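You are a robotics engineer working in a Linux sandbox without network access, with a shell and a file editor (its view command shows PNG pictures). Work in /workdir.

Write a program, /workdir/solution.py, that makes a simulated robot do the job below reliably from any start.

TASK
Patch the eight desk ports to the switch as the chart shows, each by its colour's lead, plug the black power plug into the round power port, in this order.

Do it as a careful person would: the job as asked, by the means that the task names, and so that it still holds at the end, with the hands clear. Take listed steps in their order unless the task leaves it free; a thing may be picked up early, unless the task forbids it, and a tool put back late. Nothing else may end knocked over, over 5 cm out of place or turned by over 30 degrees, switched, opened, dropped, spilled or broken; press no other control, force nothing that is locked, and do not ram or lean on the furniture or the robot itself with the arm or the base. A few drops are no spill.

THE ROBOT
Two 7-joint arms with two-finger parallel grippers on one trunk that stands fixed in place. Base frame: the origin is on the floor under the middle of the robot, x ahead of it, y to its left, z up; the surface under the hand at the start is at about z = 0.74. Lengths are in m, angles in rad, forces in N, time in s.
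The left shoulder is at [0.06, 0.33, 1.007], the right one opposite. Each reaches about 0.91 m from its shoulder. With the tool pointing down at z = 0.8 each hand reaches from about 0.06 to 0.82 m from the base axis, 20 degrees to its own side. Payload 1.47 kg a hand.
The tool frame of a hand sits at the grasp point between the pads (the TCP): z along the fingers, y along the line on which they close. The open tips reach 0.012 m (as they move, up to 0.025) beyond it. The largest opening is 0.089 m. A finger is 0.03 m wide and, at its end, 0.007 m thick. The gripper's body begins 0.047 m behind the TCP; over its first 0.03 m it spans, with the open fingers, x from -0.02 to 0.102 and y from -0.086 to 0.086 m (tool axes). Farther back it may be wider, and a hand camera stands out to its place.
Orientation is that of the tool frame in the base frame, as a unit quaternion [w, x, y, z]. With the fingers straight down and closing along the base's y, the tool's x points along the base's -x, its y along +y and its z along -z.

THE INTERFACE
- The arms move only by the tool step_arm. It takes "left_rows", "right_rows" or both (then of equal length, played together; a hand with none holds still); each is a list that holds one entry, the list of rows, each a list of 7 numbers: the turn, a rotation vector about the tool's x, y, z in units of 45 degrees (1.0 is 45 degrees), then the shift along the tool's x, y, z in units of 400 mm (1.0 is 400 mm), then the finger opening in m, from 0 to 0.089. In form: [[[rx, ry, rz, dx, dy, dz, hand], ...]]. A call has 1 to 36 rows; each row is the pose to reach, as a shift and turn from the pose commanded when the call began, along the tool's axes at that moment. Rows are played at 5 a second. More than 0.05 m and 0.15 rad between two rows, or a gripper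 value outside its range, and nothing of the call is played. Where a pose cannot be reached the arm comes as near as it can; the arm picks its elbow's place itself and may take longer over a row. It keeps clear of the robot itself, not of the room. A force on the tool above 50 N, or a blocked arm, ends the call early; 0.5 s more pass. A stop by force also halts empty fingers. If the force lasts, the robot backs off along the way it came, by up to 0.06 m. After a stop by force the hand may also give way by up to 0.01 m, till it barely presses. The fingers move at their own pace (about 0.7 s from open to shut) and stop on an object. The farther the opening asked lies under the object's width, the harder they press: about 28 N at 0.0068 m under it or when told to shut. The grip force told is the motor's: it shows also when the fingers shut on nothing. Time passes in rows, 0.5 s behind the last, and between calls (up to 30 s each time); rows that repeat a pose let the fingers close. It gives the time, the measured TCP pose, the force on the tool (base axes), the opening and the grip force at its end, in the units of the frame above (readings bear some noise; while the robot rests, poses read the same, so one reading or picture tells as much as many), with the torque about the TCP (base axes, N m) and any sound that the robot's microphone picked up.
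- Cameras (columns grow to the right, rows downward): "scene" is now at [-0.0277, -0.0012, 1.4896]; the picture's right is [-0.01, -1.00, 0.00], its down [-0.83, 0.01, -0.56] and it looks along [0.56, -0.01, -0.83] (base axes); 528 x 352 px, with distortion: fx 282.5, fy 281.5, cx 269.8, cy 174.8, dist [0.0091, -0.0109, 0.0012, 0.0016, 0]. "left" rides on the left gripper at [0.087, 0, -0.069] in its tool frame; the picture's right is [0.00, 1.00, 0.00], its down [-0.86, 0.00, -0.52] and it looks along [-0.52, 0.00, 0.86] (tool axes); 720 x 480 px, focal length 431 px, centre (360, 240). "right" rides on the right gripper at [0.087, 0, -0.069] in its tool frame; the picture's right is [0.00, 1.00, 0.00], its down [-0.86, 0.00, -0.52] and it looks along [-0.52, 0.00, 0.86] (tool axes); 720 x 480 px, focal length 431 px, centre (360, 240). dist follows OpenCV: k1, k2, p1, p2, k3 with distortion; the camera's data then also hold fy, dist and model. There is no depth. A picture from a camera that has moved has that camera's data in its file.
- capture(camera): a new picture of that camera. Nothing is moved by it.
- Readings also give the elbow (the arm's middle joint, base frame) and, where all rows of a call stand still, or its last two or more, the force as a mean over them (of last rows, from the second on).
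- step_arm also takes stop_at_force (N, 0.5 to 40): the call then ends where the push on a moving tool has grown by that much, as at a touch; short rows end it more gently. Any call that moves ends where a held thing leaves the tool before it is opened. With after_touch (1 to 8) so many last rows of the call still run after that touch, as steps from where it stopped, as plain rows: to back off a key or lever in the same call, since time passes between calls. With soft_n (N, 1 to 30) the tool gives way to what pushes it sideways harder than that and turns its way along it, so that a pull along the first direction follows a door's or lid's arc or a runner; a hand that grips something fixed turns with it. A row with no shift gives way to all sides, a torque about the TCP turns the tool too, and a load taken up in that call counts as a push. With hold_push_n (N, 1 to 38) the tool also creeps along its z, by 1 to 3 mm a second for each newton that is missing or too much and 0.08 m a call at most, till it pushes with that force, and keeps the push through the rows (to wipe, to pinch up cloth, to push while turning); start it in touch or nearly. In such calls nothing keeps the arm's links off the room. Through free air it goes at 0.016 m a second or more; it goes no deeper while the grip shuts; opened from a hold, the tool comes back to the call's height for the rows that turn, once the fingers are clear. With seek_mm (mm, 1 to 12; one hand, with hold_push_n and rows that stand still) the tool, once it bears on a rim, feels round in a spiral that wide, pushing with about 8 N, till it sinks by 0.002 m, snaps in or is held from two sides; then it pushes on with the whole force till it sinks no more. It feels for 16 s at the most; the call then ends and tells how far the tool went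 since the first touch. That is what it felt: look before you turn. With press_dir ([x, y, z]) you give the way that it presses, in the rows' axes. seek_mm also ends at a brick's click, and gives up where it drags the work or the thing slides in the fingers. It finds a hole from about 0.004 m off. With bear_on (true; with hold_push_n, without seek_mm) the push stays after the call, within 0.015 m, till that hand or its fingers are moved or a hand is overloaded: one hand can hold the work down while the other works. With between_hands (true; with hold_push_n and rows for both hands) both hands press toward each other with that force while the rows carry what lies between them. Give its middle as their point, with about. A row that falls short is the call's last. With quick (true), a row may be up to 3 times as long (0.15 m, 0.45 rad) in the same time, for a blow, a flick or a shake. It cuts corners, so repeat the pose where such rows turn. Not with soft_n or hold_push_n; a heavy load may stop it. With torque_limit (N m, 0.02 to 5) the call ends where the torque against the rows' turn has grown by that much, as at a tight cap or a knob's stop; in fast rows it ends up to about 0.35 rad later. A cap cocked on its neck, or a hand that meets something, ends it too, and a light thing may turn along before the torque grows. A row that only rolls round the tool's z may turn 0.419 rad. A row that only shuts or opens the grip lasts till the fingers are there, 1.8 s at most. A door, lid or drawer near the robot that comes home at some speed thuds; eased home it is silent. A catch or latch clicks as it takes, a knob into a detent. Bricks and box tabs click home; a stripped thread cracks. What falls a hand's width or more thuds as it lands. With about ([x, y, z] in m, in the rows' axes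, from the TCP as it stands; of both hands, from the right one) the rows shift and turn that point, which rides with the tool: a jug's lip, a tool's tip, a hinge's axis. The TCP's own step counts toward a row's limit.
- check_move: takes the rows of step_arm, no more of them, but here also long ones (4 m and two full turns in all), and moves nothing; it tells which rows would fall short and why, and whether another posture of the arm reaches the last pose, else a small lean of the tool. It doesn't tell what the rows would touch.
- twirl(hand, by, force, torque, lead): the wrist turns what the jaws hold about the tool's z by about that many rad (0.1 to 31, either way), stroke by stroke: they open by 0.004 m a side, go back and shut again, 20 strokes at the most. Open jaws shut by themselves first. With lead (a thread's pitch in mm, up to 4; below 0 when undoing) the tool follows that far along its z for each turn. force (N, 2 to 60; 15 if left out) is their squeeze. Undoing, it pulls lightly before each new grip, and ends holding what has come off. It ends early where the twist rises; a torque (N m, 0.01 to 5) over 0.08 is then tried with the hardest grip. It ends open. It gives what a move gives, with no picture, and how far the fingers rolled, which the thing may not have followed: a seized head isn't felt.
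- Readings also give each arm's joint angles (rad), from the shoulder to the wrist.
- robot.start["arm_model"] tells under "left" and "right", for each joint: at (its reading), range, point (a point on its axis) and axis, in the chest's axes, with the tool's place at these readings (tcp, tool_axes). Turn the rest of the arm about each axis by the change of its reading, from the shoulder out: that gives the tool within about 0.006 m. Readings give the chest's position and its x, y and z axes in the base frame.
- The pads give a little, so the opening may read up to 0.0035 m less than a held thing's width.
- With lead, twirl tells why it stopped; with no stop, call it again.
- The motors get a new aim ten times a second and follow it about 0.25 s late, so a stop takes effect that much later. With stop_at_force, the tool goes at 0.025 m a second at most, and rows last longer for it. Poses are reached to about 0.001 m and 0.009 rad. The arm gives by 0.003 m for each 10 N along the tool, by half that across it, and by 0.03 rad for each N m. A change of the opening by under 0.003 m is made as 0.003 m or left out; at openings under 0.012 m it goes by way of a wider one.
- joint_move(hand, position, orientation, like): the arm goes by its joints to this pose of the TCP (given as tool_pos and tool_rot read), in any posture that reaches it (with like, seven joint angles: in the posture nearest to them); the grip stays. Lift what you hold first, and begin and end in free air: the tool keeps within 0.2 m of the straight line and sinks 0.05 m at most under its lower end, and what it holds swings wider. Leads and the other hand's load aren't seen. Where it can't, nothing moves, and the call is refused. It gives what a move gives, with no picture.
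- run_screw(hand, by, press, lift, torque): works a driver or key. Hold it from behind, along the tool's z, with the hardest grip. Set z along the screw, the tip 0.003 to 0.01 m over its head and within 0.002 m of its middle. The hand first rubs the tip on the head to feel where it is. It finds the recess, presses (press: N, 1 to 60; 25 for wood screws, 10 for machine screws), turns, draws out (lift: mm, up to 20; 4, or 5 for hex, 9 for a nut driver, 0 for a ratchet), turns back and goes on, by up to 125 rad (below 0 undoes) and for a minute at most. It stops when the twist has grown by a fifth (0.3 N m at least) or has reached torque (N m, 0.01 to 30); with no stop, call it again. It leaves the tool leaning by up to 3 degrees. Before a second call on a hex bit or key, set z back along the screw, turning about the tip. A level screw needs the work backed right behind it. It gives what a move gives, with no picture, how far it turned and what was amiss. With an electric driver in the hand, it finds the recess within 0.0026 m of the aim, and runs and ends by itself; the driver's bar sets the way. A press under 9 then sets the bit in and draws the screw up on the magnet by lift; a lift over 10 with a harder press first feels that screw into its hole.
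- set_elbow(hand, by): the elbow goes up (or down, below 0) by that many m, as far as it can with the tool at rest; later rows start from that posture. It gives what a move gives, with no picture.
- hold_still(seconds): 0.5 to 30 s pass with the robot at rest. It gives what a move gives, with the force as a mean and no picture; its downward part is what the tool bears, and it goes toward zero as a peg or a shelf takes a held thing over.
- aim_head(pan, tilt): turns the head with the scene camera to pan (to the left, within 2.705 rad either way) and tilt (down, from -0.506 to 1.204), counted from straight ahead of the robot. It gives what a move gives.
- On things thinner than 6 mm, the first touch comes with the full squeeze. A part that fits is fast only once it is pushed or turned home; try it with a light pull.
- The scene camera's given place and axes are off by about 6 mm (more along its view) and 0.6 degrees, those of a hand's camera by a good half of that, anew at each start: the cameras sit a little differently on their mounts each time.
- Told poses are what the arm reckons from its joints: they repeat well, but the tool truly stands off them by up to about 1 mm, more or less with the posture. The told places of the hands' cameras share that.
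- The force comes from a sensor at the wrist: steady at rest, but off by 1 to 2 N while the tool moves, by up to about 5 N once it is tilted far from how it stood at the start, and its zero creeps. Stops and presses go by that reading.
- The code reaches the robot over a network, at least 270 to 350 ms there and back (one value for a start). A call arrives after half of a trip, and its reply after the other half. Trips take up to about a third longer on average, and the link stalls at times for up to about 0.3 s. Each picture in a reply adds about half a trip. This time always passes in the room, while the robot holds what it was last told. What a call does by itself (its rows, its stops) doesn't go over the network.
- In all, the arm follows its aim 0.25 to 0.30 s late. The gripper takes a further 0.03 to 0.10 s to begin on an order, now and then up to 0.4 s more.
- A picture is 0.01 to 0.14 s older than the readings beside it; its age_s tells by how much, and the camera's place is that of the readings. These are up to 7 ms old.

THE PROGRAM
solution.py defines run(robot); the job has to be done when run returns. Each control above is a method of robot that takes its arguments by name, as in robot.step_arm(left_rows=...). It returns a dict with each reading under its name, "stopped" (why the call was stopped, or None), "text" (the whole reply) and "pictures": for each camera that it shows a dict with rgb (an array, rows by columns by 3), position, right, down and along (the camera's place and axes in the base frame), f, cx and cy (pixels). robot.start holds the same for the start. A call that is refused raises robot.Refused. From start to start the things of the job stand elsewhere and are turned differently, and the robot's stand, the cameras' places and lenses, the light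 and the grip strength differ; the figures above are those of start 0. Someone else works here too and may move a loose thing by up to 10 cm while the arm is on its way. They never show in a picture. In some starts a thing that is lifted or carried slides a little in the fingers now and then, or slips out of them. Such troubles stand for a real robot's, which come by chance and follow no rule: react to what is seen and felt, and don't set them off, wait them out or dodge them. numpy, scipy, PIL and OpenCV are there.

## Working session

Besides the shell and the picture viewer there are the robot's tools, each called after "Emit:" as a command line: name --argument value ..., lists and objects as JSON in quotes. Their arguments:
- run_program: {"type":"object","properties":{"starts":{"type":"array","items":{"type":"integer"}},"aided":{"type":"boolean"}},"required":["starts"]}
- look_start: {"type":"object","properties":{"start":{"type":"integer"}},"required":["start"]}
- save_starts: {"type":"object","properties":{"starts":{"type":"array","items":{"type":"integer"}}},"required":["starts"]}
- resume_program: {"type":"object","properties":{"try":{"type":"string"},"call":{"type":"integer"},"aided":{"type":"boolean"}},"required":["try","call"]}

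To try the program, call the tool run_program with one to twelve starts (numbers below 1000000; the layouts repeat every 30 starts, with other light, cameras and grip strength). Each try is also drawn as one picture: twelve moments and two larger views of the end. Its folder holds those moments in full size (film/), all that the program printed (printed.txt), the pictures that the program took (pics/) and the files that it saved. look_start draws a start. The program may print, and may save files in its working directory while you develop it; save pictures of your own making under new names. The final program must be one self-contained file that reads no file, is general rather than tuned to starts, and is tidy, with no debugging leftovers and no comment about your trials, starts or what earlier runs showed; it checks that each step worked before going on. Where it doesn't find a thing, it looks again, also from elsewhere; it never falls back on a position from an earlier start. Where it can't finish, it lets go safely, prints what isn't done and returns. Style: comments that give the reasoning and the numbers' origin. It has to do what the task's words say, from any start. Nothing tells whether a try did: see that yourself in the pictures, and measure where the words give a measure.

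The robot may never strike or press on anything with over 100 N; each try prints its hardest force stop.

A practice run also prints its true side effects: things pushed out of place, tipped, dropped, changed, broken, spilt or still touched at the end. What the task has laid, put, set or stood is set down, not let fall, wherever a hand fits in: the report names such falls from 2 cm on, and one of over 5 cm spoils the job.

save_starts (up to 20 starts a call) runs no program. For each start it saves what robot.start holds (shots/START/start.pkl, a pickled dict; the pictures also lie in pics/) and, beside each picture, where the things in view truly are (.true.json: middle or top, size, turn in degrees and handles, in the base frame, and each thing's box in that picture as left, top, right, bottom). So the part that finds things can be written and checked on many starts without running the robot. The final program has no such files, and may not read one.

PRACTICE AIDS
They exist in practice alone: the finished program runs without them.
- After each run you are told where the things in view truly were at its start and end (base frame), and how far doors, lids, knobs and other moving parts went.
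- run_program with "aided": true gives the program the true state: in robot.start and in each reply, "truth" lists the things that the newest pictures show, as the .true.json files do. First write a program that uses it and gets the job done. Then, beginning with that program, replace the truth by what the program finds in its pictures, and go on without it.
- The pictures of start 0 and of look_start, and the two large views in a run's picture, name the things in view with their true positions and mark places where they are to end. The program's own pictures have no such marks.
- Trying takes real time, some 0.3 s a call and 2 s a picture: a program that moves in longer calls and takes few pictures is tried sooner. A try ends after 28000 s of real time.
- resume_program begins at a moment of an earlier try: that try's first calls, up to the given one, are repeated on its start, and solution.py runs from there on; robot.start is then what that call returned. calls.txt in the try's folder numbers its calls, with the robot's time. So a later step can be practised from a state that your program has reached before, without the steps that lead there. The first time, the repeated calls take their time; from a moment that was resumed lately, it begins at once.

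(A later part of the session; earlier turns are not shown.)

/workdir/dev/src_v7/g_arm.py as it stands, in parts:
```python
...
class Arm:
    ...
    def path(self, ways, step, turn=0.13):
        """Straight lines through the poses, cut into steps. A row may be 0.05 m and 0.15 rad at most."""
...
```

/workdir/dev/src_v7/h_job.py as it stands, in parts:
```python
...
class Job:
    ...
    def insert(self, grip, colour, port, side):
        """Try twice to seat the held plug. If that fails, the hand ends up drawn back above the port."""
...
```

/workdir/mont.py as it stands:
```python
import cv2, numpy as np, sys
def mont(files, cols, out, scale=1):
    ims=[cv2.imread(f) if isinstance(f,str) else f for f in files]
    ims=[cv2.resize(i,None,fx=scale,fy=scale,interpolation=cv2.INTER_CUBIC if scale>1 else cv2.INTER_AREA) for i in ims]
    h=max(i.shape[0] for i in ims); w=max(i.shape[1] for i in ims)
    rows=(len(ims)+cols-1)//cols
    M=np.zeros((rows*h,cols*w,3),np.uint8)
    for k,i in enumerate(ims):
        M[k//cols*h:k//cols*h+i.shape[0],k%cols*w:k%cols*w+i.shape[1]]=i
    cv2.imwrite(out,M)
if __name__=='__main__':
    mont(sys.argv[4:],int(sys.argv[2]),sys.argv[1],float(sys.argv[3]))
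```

```bash
cd /workdir && cat > fin.py <<'E'
import sys,glob,cv2,numpy as np
sys.path.insert(0,'/workdir')
from mont import mont
pat,cols,scale=sys.argv[1],int(sys.argv[2]),float(sys.argv[3]); ims=[]
for r in sorted(glob.glob(f'/workdir/runs/{pat}')):
    fs=sorted(glob.glob(r+'/pics/*_right.png'),key=lambda f:int(f.split('/')[-1].split('_')[0]))
    im=cv2.imread(fs[-1])[::-1,::-1].copy(); im=np.clip(im*min(2.0,150/np.median(im)),0,255).astype(np.uint8)
    cv2.putText(im,r.split('start')[1],(5,40),0,1.3,(0,255,255),3); ims.append(im)
mont(ims,cols,'/workdir/v/a.png',scale)
E
python3 fin.py '029_*' 3 0.8
```

```text
(no output)
```

View /workdir/v/a.png

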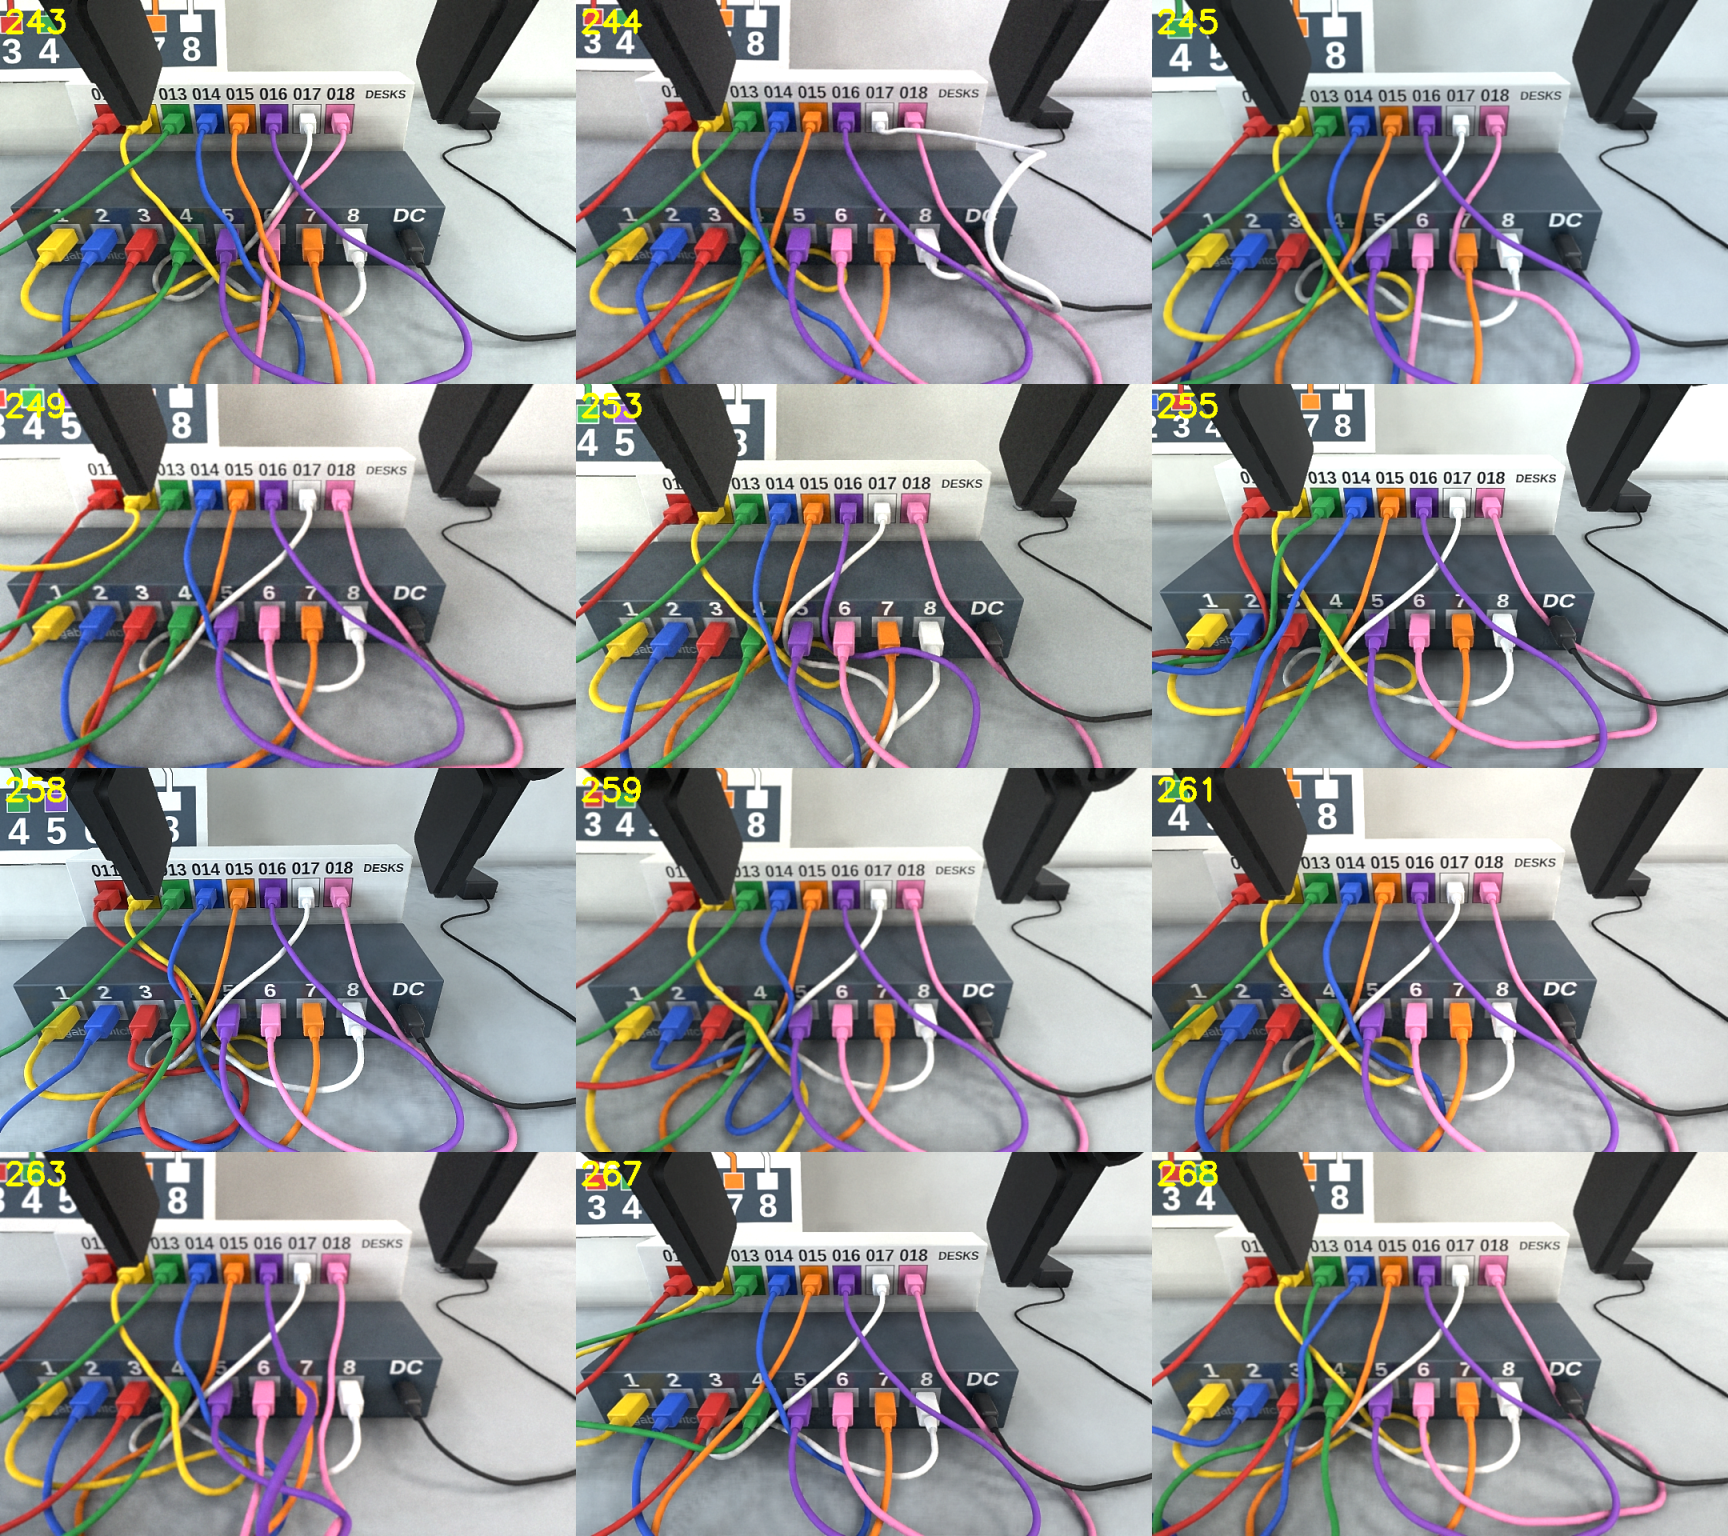

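Emit:
run_program --starts '[300,301,302,306,307,308,310,311,312,314,316,317]' --aided false

```text
start 300: the program ran to its end; ended at 1171 s after 465 calls; force stops 0; side effects: none; picture: runs/030_start300/film.png
truly, at the start (base frame, m): red patch lead middle [0.423, 0.407, 0.743]; red plug middle [0.546, 0.416, 0.746], turned -93.0 degrees; red plug middle [0.545, 0.383, 0.746], turned -94.0 degrees; yellow patch lead middle [0.391, 0.204, 0.742]; yellow plug middle [0.508, 0.243, 0.746], turned -79.0 degrees; yellow plug middle [0.514, 0.211, 0.746], turned -79.0 degrees; green patch lead middle [0.524, 0.417, 0.743]; green plug middle [0.644, 0.438, 0.746], turned -89.0 degrees; green plug middle [0.648, 0.405, 0.746], turned -88.0 degrees; blue patch lead middle [0.356, 0.356, 0.74]; blue plug middle [0.479, 0.356, 0.746], turned -97.0 degrees; blue plug middle [0.475, 0.324, 0.746], turned -97.0 degrees; orange patch lead middle [0.51, -0.211, 0.743]; orange plug middle [0.632, -0.229, 0.746], turned -106.0 degrees; orange plug middle [0.623, -0.261, 0.746], turned -106.0 degrees; purple patch lead middle [0.536, -0.459, 0.743]
truly, at the end (base frame, m): red patch lead middle [0.5, 0.19, 0.773]; red plug middle [0.645, 0.17, 0.825], turned -90.0 degrees; red plug middle [0.54, 0.111, 0.772], turned -92.0 degrees; yellow patch lead middle [0.533, 0.095, 0.772]; yellow plug middle [0.645, 0.14, 0.825], turned -90.0 degrees; yellow plug middle [0.54, 0.17, 0.772], turned -90.0 degrees; green patch lead middle [0.502, 0.146, 0.779]; green plug middle [0.645, 0.11, 0.825], turned -90.0 degrees; green plug middle [0.54, 0.08, 0.772], turned -91.0 degrees; blue patch lead middle [0.5, 0.074, 0.772]; blue plug middle [0.54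, 0.14, 0.772], turned -90.0 degrees; blue plug middle [0.644, 0.08, 0.825], turned -88.0 degrees; orange patch lead middle [0.502, 0.056, 0.775]; orange plug middle [0.645, 0.05, 0.825], turned -90.0 degrees; orange plug middle [0.54, -0.01, 0.772], turned -89.0 degrees; purple patch lead middle [0.503, -0.017, 0.779]
All eight leads and the power plug are in.

start 301: the program ran to its end; ended at 1851 s after 736 calls; force stops 0; side effects: none; picture: runs/030_start301/film.png
truly, at the start (base frame, m): red patch lead middle [0.579, 0.345, 0.743]; red plug middle [0.699, 0.375, 0.746], turned -84.0 degrees; red plug middle [0.703, 0.342, 0.746], turned -84.0 degrees; yellow patch lead middle [0.433, 0.081, 0.742]; yellow plug middle [0.536, 0.148, 0.746], turned -64.0 degrees; yellow plug middle [0.55, 0.119, 0.746], turned -64.0 degrees; green patch lead middle [0.42, 0.47, 0.743]; green plug middle [0.543, 0.457, 0.746], turned -103.0 degrees; green plug middle [0.535, 0.425, 0.746], turned -103.0 degrees; blue patch lead middle [0.424, 0.263, 0.742]; blue plug middle [0.545, 0.29, 0.746], turned -85.0 degrees; blue plug middle [0.548, 0.257, 0.746], turned -85.0 degrees; orange patch lead middle [0.555, -0.275, 0.743]; orange plug middle [0.678, -0.27, 0.746], turned -95.0 degrees; orange plug middle [0.675, -0.303, 0.746], turned -95.0 degrees; purple patch lead middle [0.543, -0.415, 0.743]
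truly, at the end (base frame, m): red patch lead middle [0.553, 0.14, 0.779]; red plug middle [0.695, 0.12, 0.825], turned -91.0 degrees; red plug middle [0.59, 0.06, 0.772], turned -91.0 degrees; yellow patch lead middle [0.582, 0.051, 0.77]; yellow plug middle [0.695, 0.091, 0.825], turned -92.0 degrees; yellow plug middle [0.59, 0.12, 0.772], turned -89.0 degrees; green patch lead middle [0.549, 0.094, 0.783]; green plug middle [0.695, 0.06, 0.825], turned -90.0 degrees; green plug middle [0.59, 0.03, 0.772], turned -90.0 degrees; blue patch lead middle [0.562, 0.017, 0.78]; blue plug middle [0.589, 0.09, 0.772], turned -90.0 degrees; blue plug middle [0.694, 0.03, 0.825], turned -89.0 degrees; orange patch lead middle [0.547, 0.018, 0.771]; orange plug middle [0.695, 0.001, 0.825], turned -91.0 degrees; orange plug middle [0.59, -0.06, 0.772], turned -89.0 degrees; purple patch lead middle [0.556, -0.039, 0.789]
All eight leads and the power plug are in.

start 302: the program ran to its end; ended at 1256 s after 483 calls; force stops 0; side effects: none; picture: runs/030_start302/film.png
truly, at the start (base frame, m): red patch lead middle [0.559, 0.284, 0.743]; red plug middle [0.675, 0.325, 0.746], turned -78.0 degrees; red plug middle [0.682, 0.293, 0.746], turned -78.0 degrees; yellow patch lead middle [0.414, 0.216, 0.743]; yellow plug middle [0.534, 0.243, 0.746], turned -81.0 degrees; yellow plug middle [0.536, 0.215, 0.746], turned -83.0 degrees; green patch lead middle [0.464, 0.462, 0.743]; green plug middle [0.584, 0.49, 0.746], turned -85.0 degrees; green plug middle [0.587, 0.457, 0.746], turned -85.0 degrees; blue patch lead middle [0.442, 0.368, 0.743]; blue plug middle [0.565, 0.363, 0.746], turned -100.0 degrees; blue plug middle [0.559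, 0.331, 0.746], turned -100.0 degrees; orange patch lead middle [0.416, -0.204, 0.743]; orange plug middle [0.538, -0.219, 0.746], turned -105.0 degrees; orange plug middle [0.53, -0.251, 0.746], turned -105.0 degrees; purple patch lead middle [0.509, -0.406, 0.743]
truly, at the end (base frame, m): red patch lead middle [0.5, 0.188, 0.773]; red plug middle [0.645, 0.17, 0.825], turned -90.0 degrees; red plug middle [0.54, 0.11, 0.772], turned -91.0 degrees; yellow patch lead middle [0.533, 0.095, 0.772]; yellow plug middle [0.645, 0.14, 0.825], turned -90.0 degrees; yellow plug middle [0.54, 0.17, 0.772], turned -90.0 degrees; green patch lead middle [0.502, 0.147, 0.78]; green plug middle [0.645, 0.11, 0.825], turned -90.0 degrees; green plug middle [0.54, 0.08, 0.772], turned -91.0 degrees; blue patch lead middle [0.501, 0.072, 0.772]; blue plug middle [0.54, 0.14, 0.772], turned -90.0 degrees; blue plug middle [0.644, 0.08, 0.825], turned -88.0 degrees; orange patch lead middle [0.499, 0.06, 0.77]; orange plug middle [0.645, 0.051, 0.825], turned -90.0 degrees; orange plug middle [0.54, -0.01, 0.772], turned -88.0 degrees; purple patch lead middle [0.519, -0.02, 0.782]
All eight leads and the power plug are in.

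start 306: the program ran to its end; ended at 1233 s after 503 calls; force stops 0; side effects: none; picture: runs/030_start306/film.png
truly, at the start (base frame, m): red patch lead middle [0.382, 0.486, 0.742]; red plug middle [0.505, 0.468, 0.746], turned -106.0 degrees; red plug middle [0.495, 0.436, 0.746], turned -106.0 degrees; yellow patch lead middle [0.407, 0.327, 0.742]; yellow plug middle [0.529, 0.345, 0.746], turned -89.0 degrees; yellow plug middle [0.529, 0.312, 0.746], turned -89.0 degrees; green patch lead middle [0.62, 0.476, 0.743]; green plug middle [0.743, 0.464, 0.746], turned -103.0 degrees; green plug middle [0.736, 0.432, 0.746], turned -103.0 degrees; blue patch lead middle [0.557, 0.386, 0.743]; blue plug middle [0.673, 0.422, 0.746], turned -75.0 degrees; blue plug middle [0.681, 0.39, 0.746], turned -75.0 degrees; orange patch lead middle [0.476, -0.17, 0.743]; orange plug middle [0.599, -0.175, 0.746], turned -100.0 degrees; orange plug middle [0.594, -0.208, 0.746], turned -100.0 degrees; purple patch lead middle [0.418, -0.395, 0.743]
truly, at the end (base frame, m): red patch lead middle [0.498, 0.194, 0.773]; red plug middle [0.645, 0.22, 0.825], turned -89.0 degrees; red plug middle [0.54, 0.161, 0.772], turned -91.0 degrees; yellow patch lead middle [0.525, 0.143, 0.778]; yellow plug middle [0.644, 0.19, 0.825], turned -88.0 degrees; yellow plug middle [0.54, 0.22, 0.772], turned -90.0 degrees; green patch lead middle [0.502, 0.198, 0.782]; green plug middle [0.645, 0.16, 0.825], turned -90.0 degrees; green plug middle [0.54, 0.131, 0.772], turned -91.0 degrees; blue patch lead middle [0.491, 0.15, 0.773]; blue plug middle [0.54, 0.19, 0.772], turned -91.0 degrees; blue plug middle [0.643, 0.13, 0.825], turned -90.0 degrees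; orange patch lead middle [0.5, 0.111, 0.769]; orange plug middle [0.645, 0.1, 0.825], turned -90.0 degrees; orange plug middle [0.54, 0.04, 0.772], turned -90.0 degrees; purple patch lead middle [0.503, 0.032, 0.78]
All eight leads and the power plug are in.

start 307: the program ran to its end; ended at 1557 s after 568 calls; force stops 0; side effects: none; picture: runs/030_start307/film.png
truly, at the start (base frame, m): red patch lead middle [0.621, 0.42, 0.743]; red plug middle [0.73, 0.402, 0.746], turned -83.0 degrees; red plug middle [0.734, 0.37, 0.746], turned -83.0 degrees; yellow patch lead middle [0.465, 0.291, 0.743]; yellow plug middle [0.586, 0.311, 0.746], turned -88.0 degrees; yellow plug middle [0.587, 0.278, 0.746], turned -88.0 degrees; green patch lead middle [0.503, 0.586, 0.743]; green plug middle [0.622, 0.554, 0.746], turned -112.0 degrees; green plug middle [0.61, 0.524, 0.746], turned -112.0 degrees; blue patch lead middle [0.532, 0.392, 0.743]; blue plug middle [0.656, 0.386, 0.746], turned -100.0 degrees; blue plug middle [0.65, 0.354, 0.746], turned -100.0 degrees; orange patch lead middle [0.463, -0.247, 0.743]; orange plug middle [0.561, -0.172, 0.746], turned -61.0 degrees; orange plug middle [0.577, -0.201, 0.746], turned -61.0 degrees; purple patch lead middle [0.443, -0.42, 0.742]
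truly, at the end (base frame, m): red patch lead middle [0.573, 0.261, 0.774]; red plug middle [0.695, 0.22, 0.825], turned -90.0 degrees; red plug middle [0.59, 0.161, 0.772], turned -91.0 degrees; yellow patch lead middle [0.585, 0.143, 0.772]; yellow plug middle [0.59, 0.22, 0.772], turned 90.0 degrees; yellow plug middle [0.695, 0.19, 0.825], turned 91.0 degrees; green patch lead middle [0.553, 0.198, 0.78]; green plug middle [0.695, 0.16, 0.825], turned -90.0 degrees; green plug middle [0.589, 0.131, 0.772], turned -92.0 degrees; blue patch lead middle [0.548, 0.111, 0.779]; blue plug middle [0.59, 0.19, 0.772], turned -90.0 degrees; blue plug middle [0.695, 0.13, 0.825], turned -90.0 degrees; orange patch lead middle [0.554, 0.099, 0.769]; orange plug middle [0.694, 0.101, 0.825], turned -91.0 degrees; orange plug middle [0.59, 0.04, 0.772], turned -89.0 degrees; purple patch lead middle [0.551, 0.036, 0.778]
All eight leads and the power plug are in.

start 308: the program ran to its end; ended at 1159 s after 451 calls; force stops 0; side effects: none; picture: runs/030_start308/film.png
truly, at the start (base frame, m): red patch lead middle [0.541, 0.389, 0.743]; red plug middle [0.665, 0.403, 0.746], turned -96.0 degrees; red plug middle [0.662, 0.37, 0.746], turned -96.0 degrees; yellow patch lead middle [0.346, 0.183, 0.742]; yellow plug middle [0.457, 0.237, 0.746], turned -72.0 degrees; yellow plug middle [0.467, 0.206, 0.746], turned -72.0 degrees; green patch lead middle [0.432, 0.448, 0.743]; green plug middle [0.555, 0.449, 0.746], turned -97.0 degrees; green plug middle [0.551, 0.417, 0.746], turned -97.0 degrees; blue patch lead middle [0.512, 0.26, 0.743]; blue plug middle [0.619, 0.284, 0.746], turned -59.0 degrees; blue plug middle [0.636,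 0.256, 0.746], turned -59.0 degrees; orange patch lead middle [0.329, -0.281, 0.742]; orange plug middle [0.452, -0.276, 0.746], turned -95.0 degrees; orange plug middle [0.449, -0.309, 0.746], turned -95.0 degrees; purple patch lead middle [0.322, -0.408, 0.742]
truly, at the end (base frame, m): red patch lead middle [0.448, 0.134, 0.772]; red plug middle [0.595, 0.12, 0.825], turned -90.0 degrees; red plug middle [0.49, 0.06, 0.772], turned -91.0 degrees; yellow patch lead middle [0.479, 0.043, 0.778]; yellow plug middle [0.595, 0.09, 0.825], turned -89.0 degrees; yellow plug middle [0.49, 0.12, 0.772], turned -90.0 degrees; green patch lead middle [0.466, 0.102, 0.791]; green plug middle [0.49, 0.03, 0.772], turned -91.0 degrees; green plug middle [0.595, 0.06, 0.825], turned -90.0 degrees; blue patch lead middle [0.451, 0.027, 0.775]; blue plug middle [0.49, 0.09, 0.772], turned -90.0 degrees; blue plug middle [0.595, 0.03, 0.825], turned -90.0 degrees; orange patch lead middle [0.453, 0.01, 0.766]; orange plug middle [0.595, 0.001, 0.825], turned -92.0 degrees; orange plug middle [0.49, -0.06, 0.772], turned -90.0 degrees; purple patch lead middle [0.456, -0.069, 0.776]
All eight leads and the power plug are in.

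start 310: the program ran to its end; ended at 1264 s after 494 calls; force stops 0; side effects: none; picture: runs/030_start310/film.png
truly, at the start (base frame, m): red patch lead middle [0.624, 0.374, 0.743]; red plug middle [0.742, 0.354, 0.746], turned -99.0 degrees; red plug middle [0.737, 0.322, 0.746], turned -99.0 degrees; yellow patch lead middle [0.516, 0.256, 0.743]; yellow plug middle [0.634, 0.288, 0.746], turned -82.0 degrees; yellow plug middle [0.639, 0.256, 0.746], turned -82.0 degrees; green patch lead middle [0.639, 0.442, 0.743]; green plug middle [0.764, 0.444, 0.746], turned -96.0 degrees; green plug middle [0.757, 0.413, 0.746], turned -99.0 degrees; blue patch lead middle [0.558, 0.416, 0.744]; blue plug middle [0.678, 0.402, 0.746], turned -104.0 degrees; blue plug middle [0.674, 0.369, 0.746], turned -105.0 degrees; orange patch lead middle [0.424, -0.223, 0.742]; orange plug middle [0.547, -0.229, 0.746], turned -100.0 degrees; orange plug middle [0.542, -0.261, 0.746], turned -100.0 degrees; purple patch lead middle [0.544, -0.462, 0.743]
truly, at the end (base frame, m): red patch lead middle [0.563, 0.179, 0.776]; red plug middle [0.695, 0.17, 0.825], turned -90.0 degrees; red plug middle [0.59, 0.111, 0.772], turned -91.0 degrees; yellow patch lead middle [0.576, 0.095, 0.774]; yellow plug middle [0.695, 0.14, 0.825], turned -89.0 degrees; yellow plug middle [0.59, 0.17, 0.772], turned -90.0 degrees; green patch lead middle [0.542, 0.133, 0.777]; green plug middle [0.695, 0.11, 0.825], turned -90.0 degrees; green plug middle [0.59, 0.08, 0.772], turned -91.0 degrees; blue patch lead middle [0.554, 0.133, 0.775]; blue plug middle [0.59, 0.14, 0.772], turned -91.0 degrees; blue plug middle [0.695, 0.08, 0.825], turned -90.0 degrees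; orange patch lead middle [0.559, 0.064, 0.768]; orange plug middle [0.695, 0.05, 0.825], turned -90.0 degrees; orange plug middle [0.59, -0.01, 0.772], turned -90.0 degrees; purple patch lead middle [0.553, -0.017, 0.778]
All eight leads and the power plug are in.

start 311: the program ran to its end; ended at 1171 s after 467 calls; force stops 0; side effects: none; picture: runs/030_start311/film.png
truly, at the start (base frame, m): red patch lead middle [0.529, 0.389, 0.744]; red plug middle [0.645, 0.428, 0.746], turned -82.0 degrees; red plug middle [0.653, 0.397, 0.746], turned -76.0 degrees; yellow patch lead middle [0.448, 0.236, 0.742]; yellow plug middle [0.567, 0.268, 0.746], turned -83.0 degrees; yellow plug middle [0.571, 0.235, 0.746], turned -83.0 degrees; green patch lead middle [0.472, 0.415, 0.744]; green plug middle [0.571, 0.49, 0.746], turned -56.0 degrees; green plug middle [0.58, 0.47, 0.746], turned -60.0 degrees; blue patch lead middle [0.617, 0.369, 0.743]; blue plug middle [0.734, 0.328, 0.746], turned -118.0 degrees; blue plug middle [0.718, 0.299, 0.746], turned -116.0 degrees; orange patch lead middle [0.481, -0.17, 0.743]; orange plug middle [0.586, -0.234, 0.746], turned -133.0 degrees; orange plug middle [0.564, -0.26, 0.746], turned -123.0 degrees; purple patch lead middle [0.509, -0.401, 0.744]
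truly, at the end (base frame, m): red patch lead middle [0.557, 0.138, 0.777]; red plug middle [0.695, 0.17, 0.825], turned -89.0 degrees; red plug middle [0.59, 0.11, 0.772], turned -89.0 degrees; yellow patch lead middle [0.583, 0.095, 0.777]; yellow plug middle [0.695, 0.14, 0.825], turned -89.0 degrees; yellow plug middle [0.59, 0.17, 0.772], turned -90.0 degrees; green patch lead middle [0.556, 0.122, 0.772]; green plug middle [0.695, 0.11, 0.825], turned -90.0 degrees; green plug middle [0.59, 0.08, 0.772], turned -90.0 degrees; blue patch lead middle [0.564, 0.128, 0.79]; blue plug middle [0.59, 0.14, 0.772], turned -90.0 degrees; blue plug middle [0.695, 0.08, 0.825], turned -91.0 degrees; orange patch lead middle [0.564, 0.061, 0.773]; orange plug middle [0.695, 0.049, 0.825], turned -88.0 degrees; orange plug middle [0.59, -0.01, 0.772], turned -88.0 degrees; purple patch lead middle [0.542, -0.009, 0.796]
All eight leads and the power plug are in.

start 312: the program ran to its end; ended at 1249 s after 494 calls; force stops 0; side effects: none; picture: runs/030_start312/film.png
truly, at the start (base frame, m): red patch lead middle [0.409, 0.309, 0.743]; red plug middle [0.529, 0.338, 0.746], turned -84.0 degrees; red plug middle [0.532, 0.305, 0.746], turned -84.0 degrees; yellow patch lead middle [0.47, 0.124, 0.743]; yellow plug middle [0.577, 0.186, 0.746], turned -68.0 degrees; yellow plug middle [0.59, 0.155, 0.746], turned -68.0 degrees; green patch lead middle [0.473, 0.358, 0.742]; green plug middle [0.576, 0.384, 0.746], turned -52.0 degrees; green plug middle [0.596, 0.358, 0.746], turned -52.0 degrees; blue patch lead middle [0.53, 0.275, 0.743]; blue plug middle [0.655, 0.288, 0.746], turned -100.0 degrees; blue plug middle [0.649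, 0.256, 0.746], turned -100.0 degrees; orange patch lead middle [0.504, -0.335, 0.743]; orange plug middle [0.627, -0.33, 0.746], turned -95.0 degrees; orange plug middle [0.624, -0.363, 0.746], turned -95.0 degrees; purple patch lead middle [0.534, -0.569, 0.743]
truly, at the end (base frame, m): red patch lead middle [0.5, 0.087, 0.772]; red plug middle [0.645, 0.07, 0.825], turned -90.0 degrees; red plug middle [0.54, 0.01, 0.772], turned -91.0 degrees; yellow patch lead middle [0.525, -0.002, 0.776]; yellow plug middle [0.645, 0.04, 0.825], turned -90.0 degrees; yellow plug middle [0.54, 0.07, 0.772], turned -90.0 degrees; green patch lead middle [0.53, 0.074, 0.792]; green plug middle [0.645, 0.01, 0.825], turned -90.0 degrees; green plug middle [0.54, -0.02, 0.772], turned -91.0 degrees; blue patch lead middle [0.506, -0.032, 0.772]; blue plug middle [0.54, 0.04, 0.772], turned -91.0 degrees; blue plug middle [0.645, -0.02, 0.825], turned -89.0 degrees; orange patch lead middle [0.499, -0.039, 0.769]; orange plug middle [0.645, -0.049, 0.825], turned -91.0 degrees; orange plug middle [0.54, -0.11, 0.772], turned -89.0 degrees; purple patch lead middle [0.503, -0.117, 0.778]
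All eight leads and the power plug are in.

start 314: the program ran to its end; ended at 1484 s after 552 calls; force stops 0; side effects: none; picture: runs/030_start314/film.png
truly, at the start (base frame, m): red patch lead middle [0.462, 0.57, 0.744]; red plug middle [0.575, 0.527, 0.746], turned -115.0 degrees; red plug middle [0.561, 0.498, 0.746], turned -115.0 degrees; yellow patch lead middle [0.306, 0.244, 0.743]; yellow plug middle [0.412, 0.305, 0.746], turned -68.0 degrees; yellow plug middle [0.425, 0.275, 0.746], turned -68.0 degrees; green patch lead middle [0.32, 0.574, 0.743]; green plug middle [0.441, 0.601, 0.746], turned -85.0 degrees; green plug middle [0.443, 0.568, 0.746], turned -85.0 degrees; blue patch lead middle [0.456, 0.484, 0.743]; blue plug middle [0.564, 0.425, 0.746], turned -127.0 degrees; blue plug middle [0.544, 0.398, 0.746], turned -127.0 degrees; orange patch lead middle [0.42, -0.161, 0.743]; orange plug middle [0.536, -0.119, 0.746], turned -78.0 degrees; orange plug middle [0.543, -0.151, 0.746], turned -78.0 degrees; purple patch lead middle [0.321, -0.395, 0.743]
truly, at the end (base frame, m): red patch lead middle [0.4, 0.292, 0.772]; red plug middle [0.545, 0.27, 0.825], turned -90.0 degrees; red plug middle [0.44, 0.21, 0.772], turned -90.0 degrees; yellow patch lead middle [0.435, 0.192, 0.774]; yellow plug middle [0.544, 0.24, 0.825], turned -88.0 degrees; yellow plug middle [0.44, 0.27, 0.772], turned -89.0 degrees; green patch lead middle [0.403, 0.248, 0.778]; green plug middle [0.545, 0.21, 0.825], turned -90.0 degrees; green plug middle [0.44, 0.18, 0.772], turned -91.0 degrees; blue patch lead middle [0.401, 0.171, 0.769]; blue plug middle [0.44, 0.24, 0.772], turned -90.0 degrees; blue plug middle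 [0.544, 0.18, 0.825], turned -89.0 degrees; orange patch lead middle [0.4, 0.158, 0.77]; orange plug middle [0.545, 0.15, 0.825], turned -90.0 degrees; orange plug middle [0.439, 0.09, 0.772], turned -88.0 degrees; purple patch lead middle [0.409, 0.186, 0.784]
All eight leads and the power plug are in.

start 316: the program ran to its end; ended at 1343 s after 503 calls; force stops 0; side effects: none; picture: runs/030_start316/film.png
truly, at the start (base frame, m): red patch lead middle [0.457, 0.322, 0.743]; red plug middle [0.579, 0.339, 0.746], turned -90.0 degrees; red plug middle [0.579, 0.306, 0.746], turned -90.0 degrees; yellow patch lead middle [0.515, 0.237, 0.743]; yellow plug middle [0.62, 0.259, 0.746], turned -56.0 degrees; yellow plug middle [0.638, 0.231, 0.746], turned -56.0 degrees; green patch lead middle [0.285, 0.467, 0.742]; green plug middle [0.406, 0.492, 0.746], turned -86.0 degrees; green plug middle [0.408, 0.459, 0.746], turned -86.0 degrees; blue patch lead middle [0.317, 0.335, 0.743]; blue plug middle [0.438, 0.356, 0.746], turned -88.0 degrees; blue plug middle [0.44, 0.323, 0.746], turned -87.0 degrees; orange patch lead middle [0.345, -0.222, 0.743]; orange plug middle [0.468, -0.216, 0.746], turned -94.0 degrees; orange plug middle [0.465, -0.249, 0.746], turned -101.0 degrees; purple patch lead middle [0.28, -0.358, 0.742]
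truly, at the end (base frame, m): red patch lead middle [0.4, 0.189, 0.773]; red plug middle [0.545, 0.17, 0.825], turned -90.0 degrees; red plug middle [0.439, 0.111, 0.772], turned -92.0 degrees; yellow patch lead middle [0.462, 0.227, 0.776]; yellow plug middle [0.545, 0.14, 0.825], turned -90.0 degrees; yellow plug middle [0.44, 0.17, 0.772], turned -90.0 degrees; green patch lead middle [0.4, 0.144, 0.778]; green plug middle [0.545, 0.11, 0.825], turned -90.0 degrees; green plug middle [0.44, 0.08, 0.772], turned -91.0 degrees; blue patch lead middle [0.403, 0.073, 0.773]; blue plug middle [0.44, 0.141, 0.772], turned -92.0 degrees; blue plug middle [0.545, 0.08, 0.825], turned -90.0 degrees; orange patch lead middle [0.404, 0.06, 0.768]; orange plug middle [0.545, 0.051, 0.825], turned -91.0 degrees; orange plug middle [0.44, -0.01, 0.772], turned -89.0 degrees; purple patch lead middle [0.402, -0.015, 0.779]
All eight leads and the power plug are in.

start 317: the program ran to its end; ended at 1441 s after 537 calls; force stops 0; side effects: none; picture: runs/030_start317/film.png
truly, at the start (base frame, m): red patch lead middle [0.675, 0.484, 0.744]; red plug middle [0.787, 0.535, 0.746], turned -57.0 degrees; yellow patch lead middle [0.42, 0.397, 0.741]; yellow plug middle [0.538, 0.433, 0.746], turned -80.0 degrees; yellow plug middle [0.543, 0.401, 0.746], turned -80.0 degrees; green patch lead middle [0.515, 0.656, 0.743]; green plug middle [0.638, 0.647, 0.746], turned -102.0 degrees; green plug middle [0.631, 0.614, 0.746], turned -102.0 degrees; blue patch lead middle [0.645, 0.491, 0.744]; blue plug middle [0.764, 0.466, 0.746], turned -113.0 degrees; blue plug middle [0.754, 0.43, 0.746], turned -108.0 degrees; orange patch lead middle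 [0.555, -0.108, 0.743]; orange plug middle [0.674, -0.075, 0.746], turned -82.0 degrees; orange plug middle [0.678, -0.107, 0.746], turned -82.0 degrees; purple patch lead middle [0.539, -0.333, 0.743]; purple plug middle [0.637, -0.259, 0.746], turned -61.0 degrees
truly, at the end (base frame, m): red patch lead middle [0.569, 0.306, 0.782]; red plug middle [0.695, 0.32, 0.825], turned -90.0 degrees; red plug middle [0.589, 0.261, 0.772], turned -92.0 degrees; yellow patch lead middle [0.585, 0.239, 0.777]; yellow plug middle [0.694, 0.29, 0.825], turned -89.0 degrees; yellow plug middle [0.589, 0.32, 0.772], turned -88.0 degrees; green patch lead middle [0.563, 0.301, 0.794]; green plug middle [0.589, 0.231, 0.772], turned -92.0 degrees; green plug middle [0.695, 0.26, 0.825], turned -90.0 degrees; blue patch lead middle [0.569, 0.258, 0.777]; blue plug middle [0.59, 0.29, 0.772], turned -89.0 degrees; blue plug middle [0.695, 0.23, 0.825], turned -89.0 degrees; orange patch lead middle [0.553, 0.212, 0.768]; orange plug middle [0.695, 0.201, 0.825], turned -92.0 degrees; orange plug middle [0.59, 0.14, 0.772], turned -90.0 degrees; purple patch lead middle [0.552, 0.133, 0.779]
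All eight leads and the power plug are in.
```

```bash
cd /workdir && python3 fin.py '030_*' 3 0.8 && cmp solution.py runs/030_start300/solution.py && echo same; grep -c DEBUG solution.py
```

```text
same
0
```

View /workdir/v/a.png

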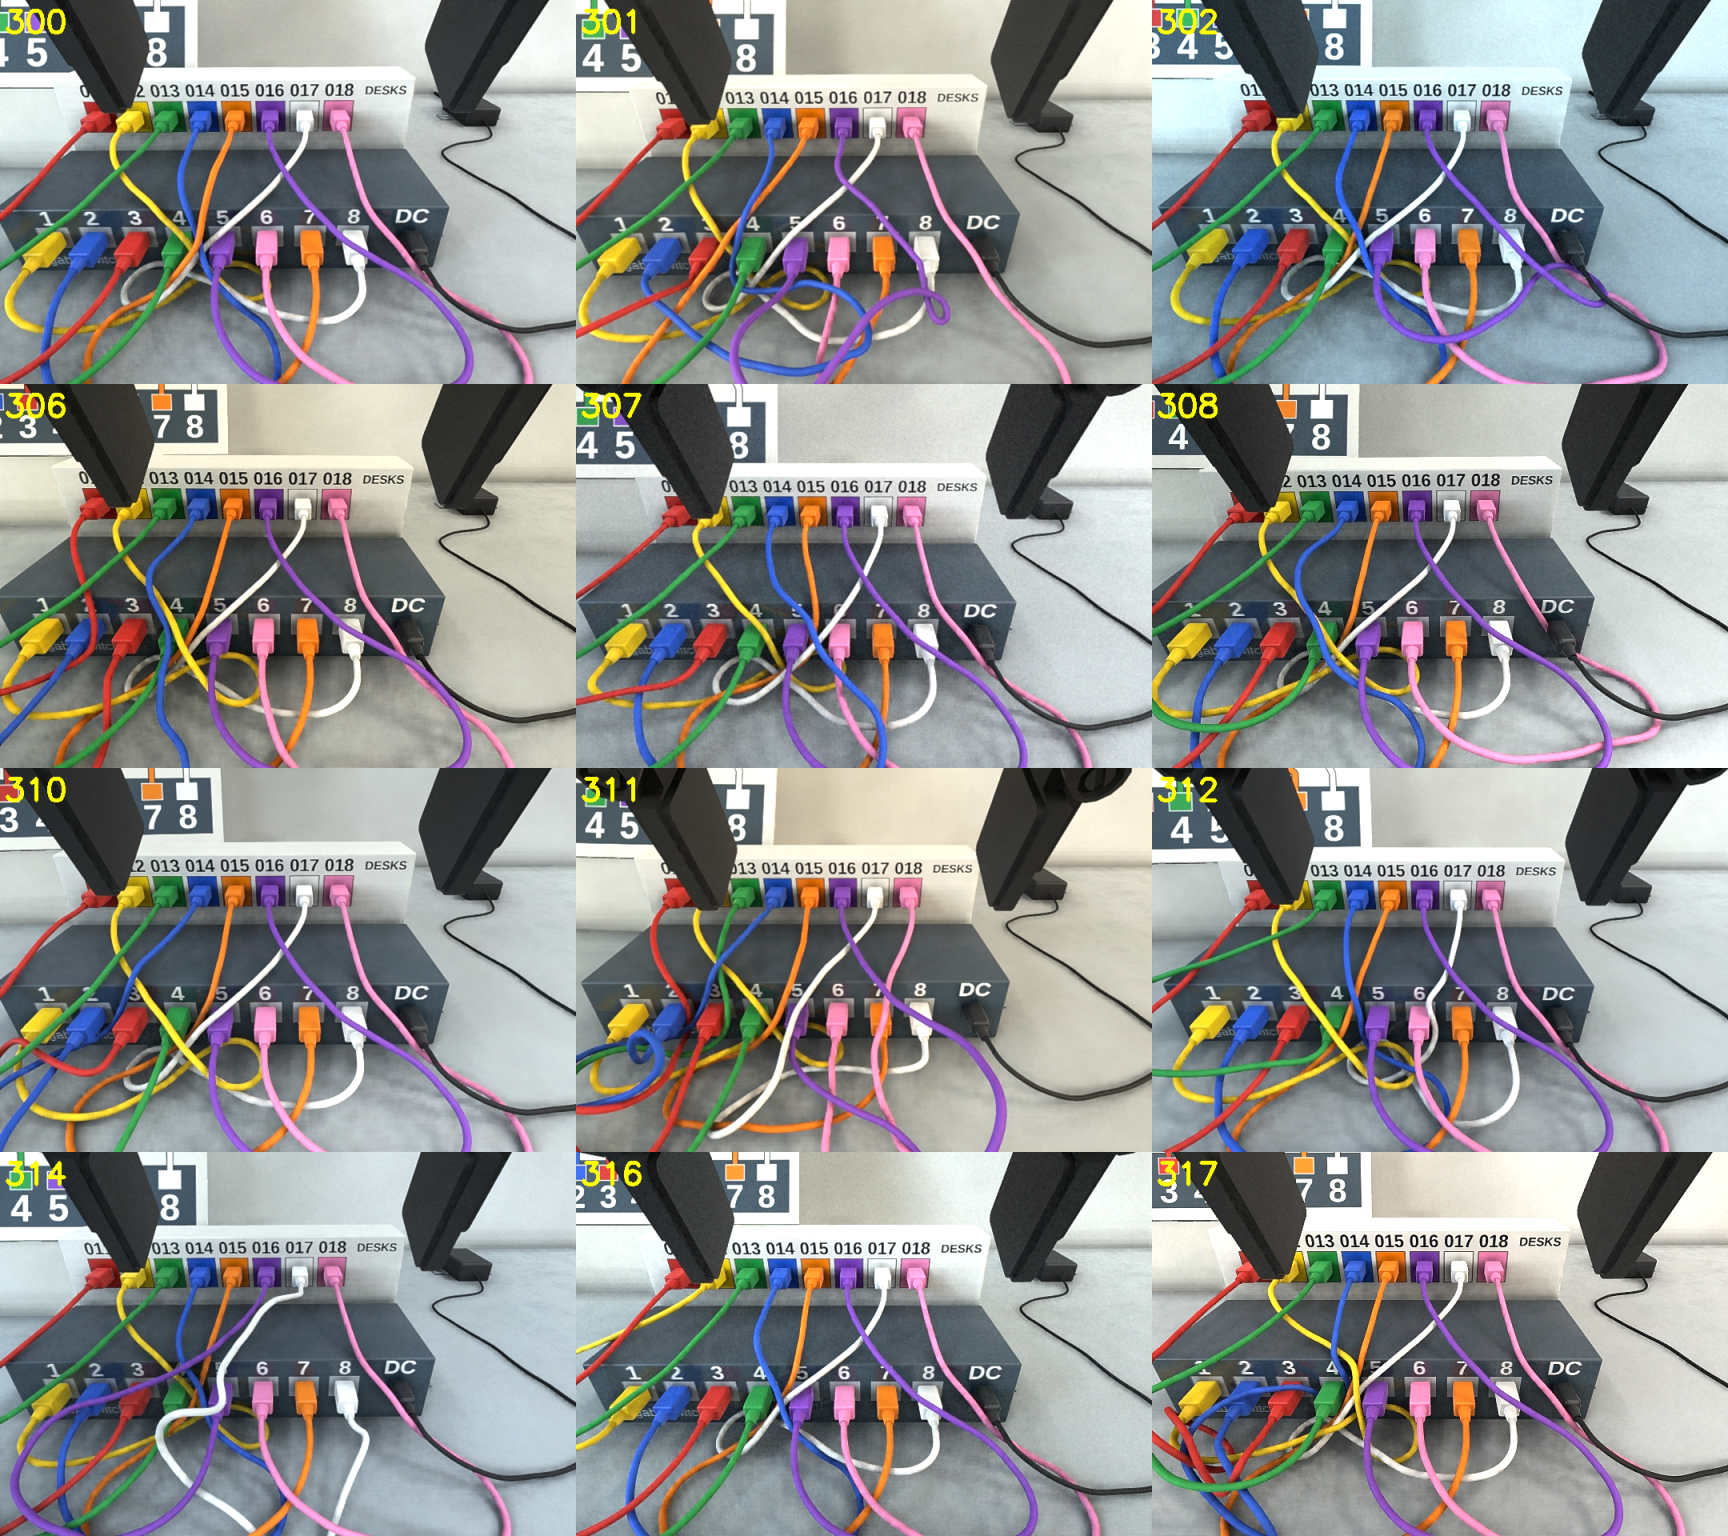

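```bash
cd /workdir && head -5 runs/030_start301/calls.txt | cut -c1-200; for r in runs/030_*; do echo $r lines=$(wc -l < $r/calls.txt) stopped=$(grep -ci "stop" $r/calls.txt) slip=$(grep -ciE "slip|left the|leaves|lost" $r/calls.txt) thud=$(grep -ci thud $r/calls.txt) snap=$(grep -ci snap $r/calls.txt); done; cat runs/030_*/printed.txt | sort | uniq -c; ls runs/030_start307/pics | head -40 | tr '\n' ' '; ls runs/030_start307/film
```

```text
1 1.0 s step_arm
2 3.9 s joint_move
3 5.4 s step_arm
4 8.8 s joint_move
5 13.9 s step_arm
runs/030_start300 lines=465 stopped=0 slip=0 thud=0 snap=0
runs/030_start301 lines=736 stopped=0 slip=0 thud=0 snap=0
runs/030_start302 lines=483 stopped=0 slip=0 thud=0 snap=0
runs/030_start306 lines=503 stopped=0 slip=0 thud=0 snap=0
runs/030_start307 lines=568 stopped=0 slip=0 thud=0 snap=0
runs/030_start308 lines=451 stopped=0 slip=0 thud=0 snap=0
runs/030_start310 lines=494 stopped=0 slip=0 thud=0 snap=0
runs/030_start311 lines=467 stopped=0 slip=0 thud=0 snap=0
runs/030_start312 lines=494 stopped=0 slip=0 thud=0 snap=0
runs/030_start314 lines=552 stopped=0 slip=0 thud=0 snap=0
runs/030_start316 lines=503 stopped=0 slip=0 thud=0 snap=0
runs/030_start317 lines=537 stopped=0 slip=0 thud=0 snap=0
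     12 All eight leads and the power plug are in.
000_left.json 000_left.png 000_right.json 000_right.png 000_scene.json 000_scene.png 008_right.json 008_right.png 010_right.json 010_right.png 013_right.json 013_right.png 015_right.json 015_right.png 018_right.json 018_right.png 020_right.json 020_right.png 023_right.json 023_right.png 025_right.json 025_right.png 031_left.json 031_left.png 033_left.json 033_left.png 036_left.json 036_left.png 038_left.json 038_left.png 041_left.json 041_left.png 043_left.json 043_left.png 046_left.json 046_left.png 048_left.json 048_left.png 051_left.json 051_left.png 00_0s.png
01_47s.png
02_102s.png
03_175s.png
04_251s.png
05_368s.png
06_518s.png
07_711s.png
08_938s.png
09_1162s.png
10_1370s.png
11_1557s.png
```

View /workdir/runs/030_start307/film.png

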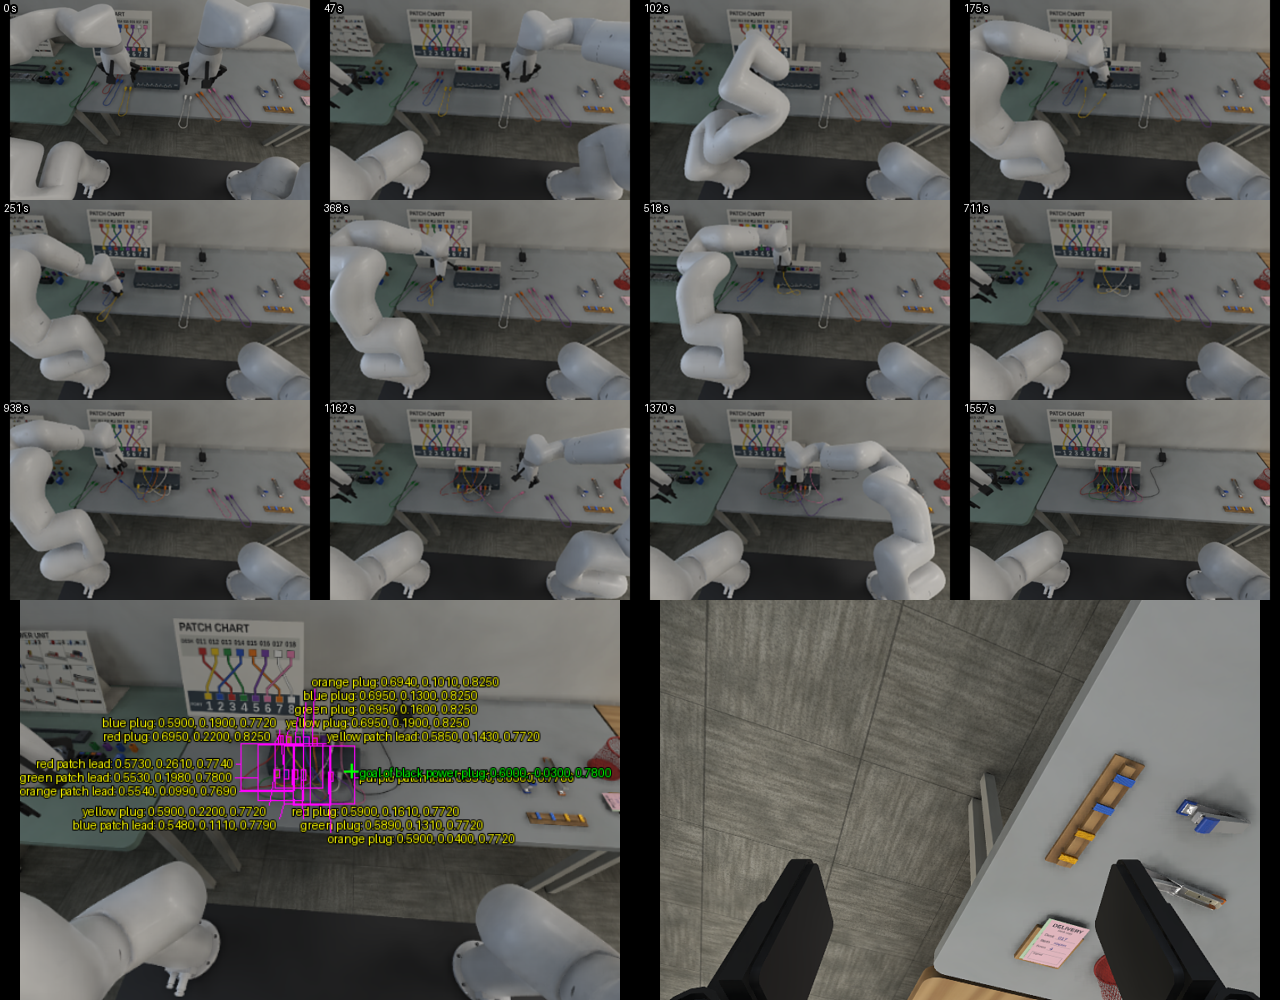

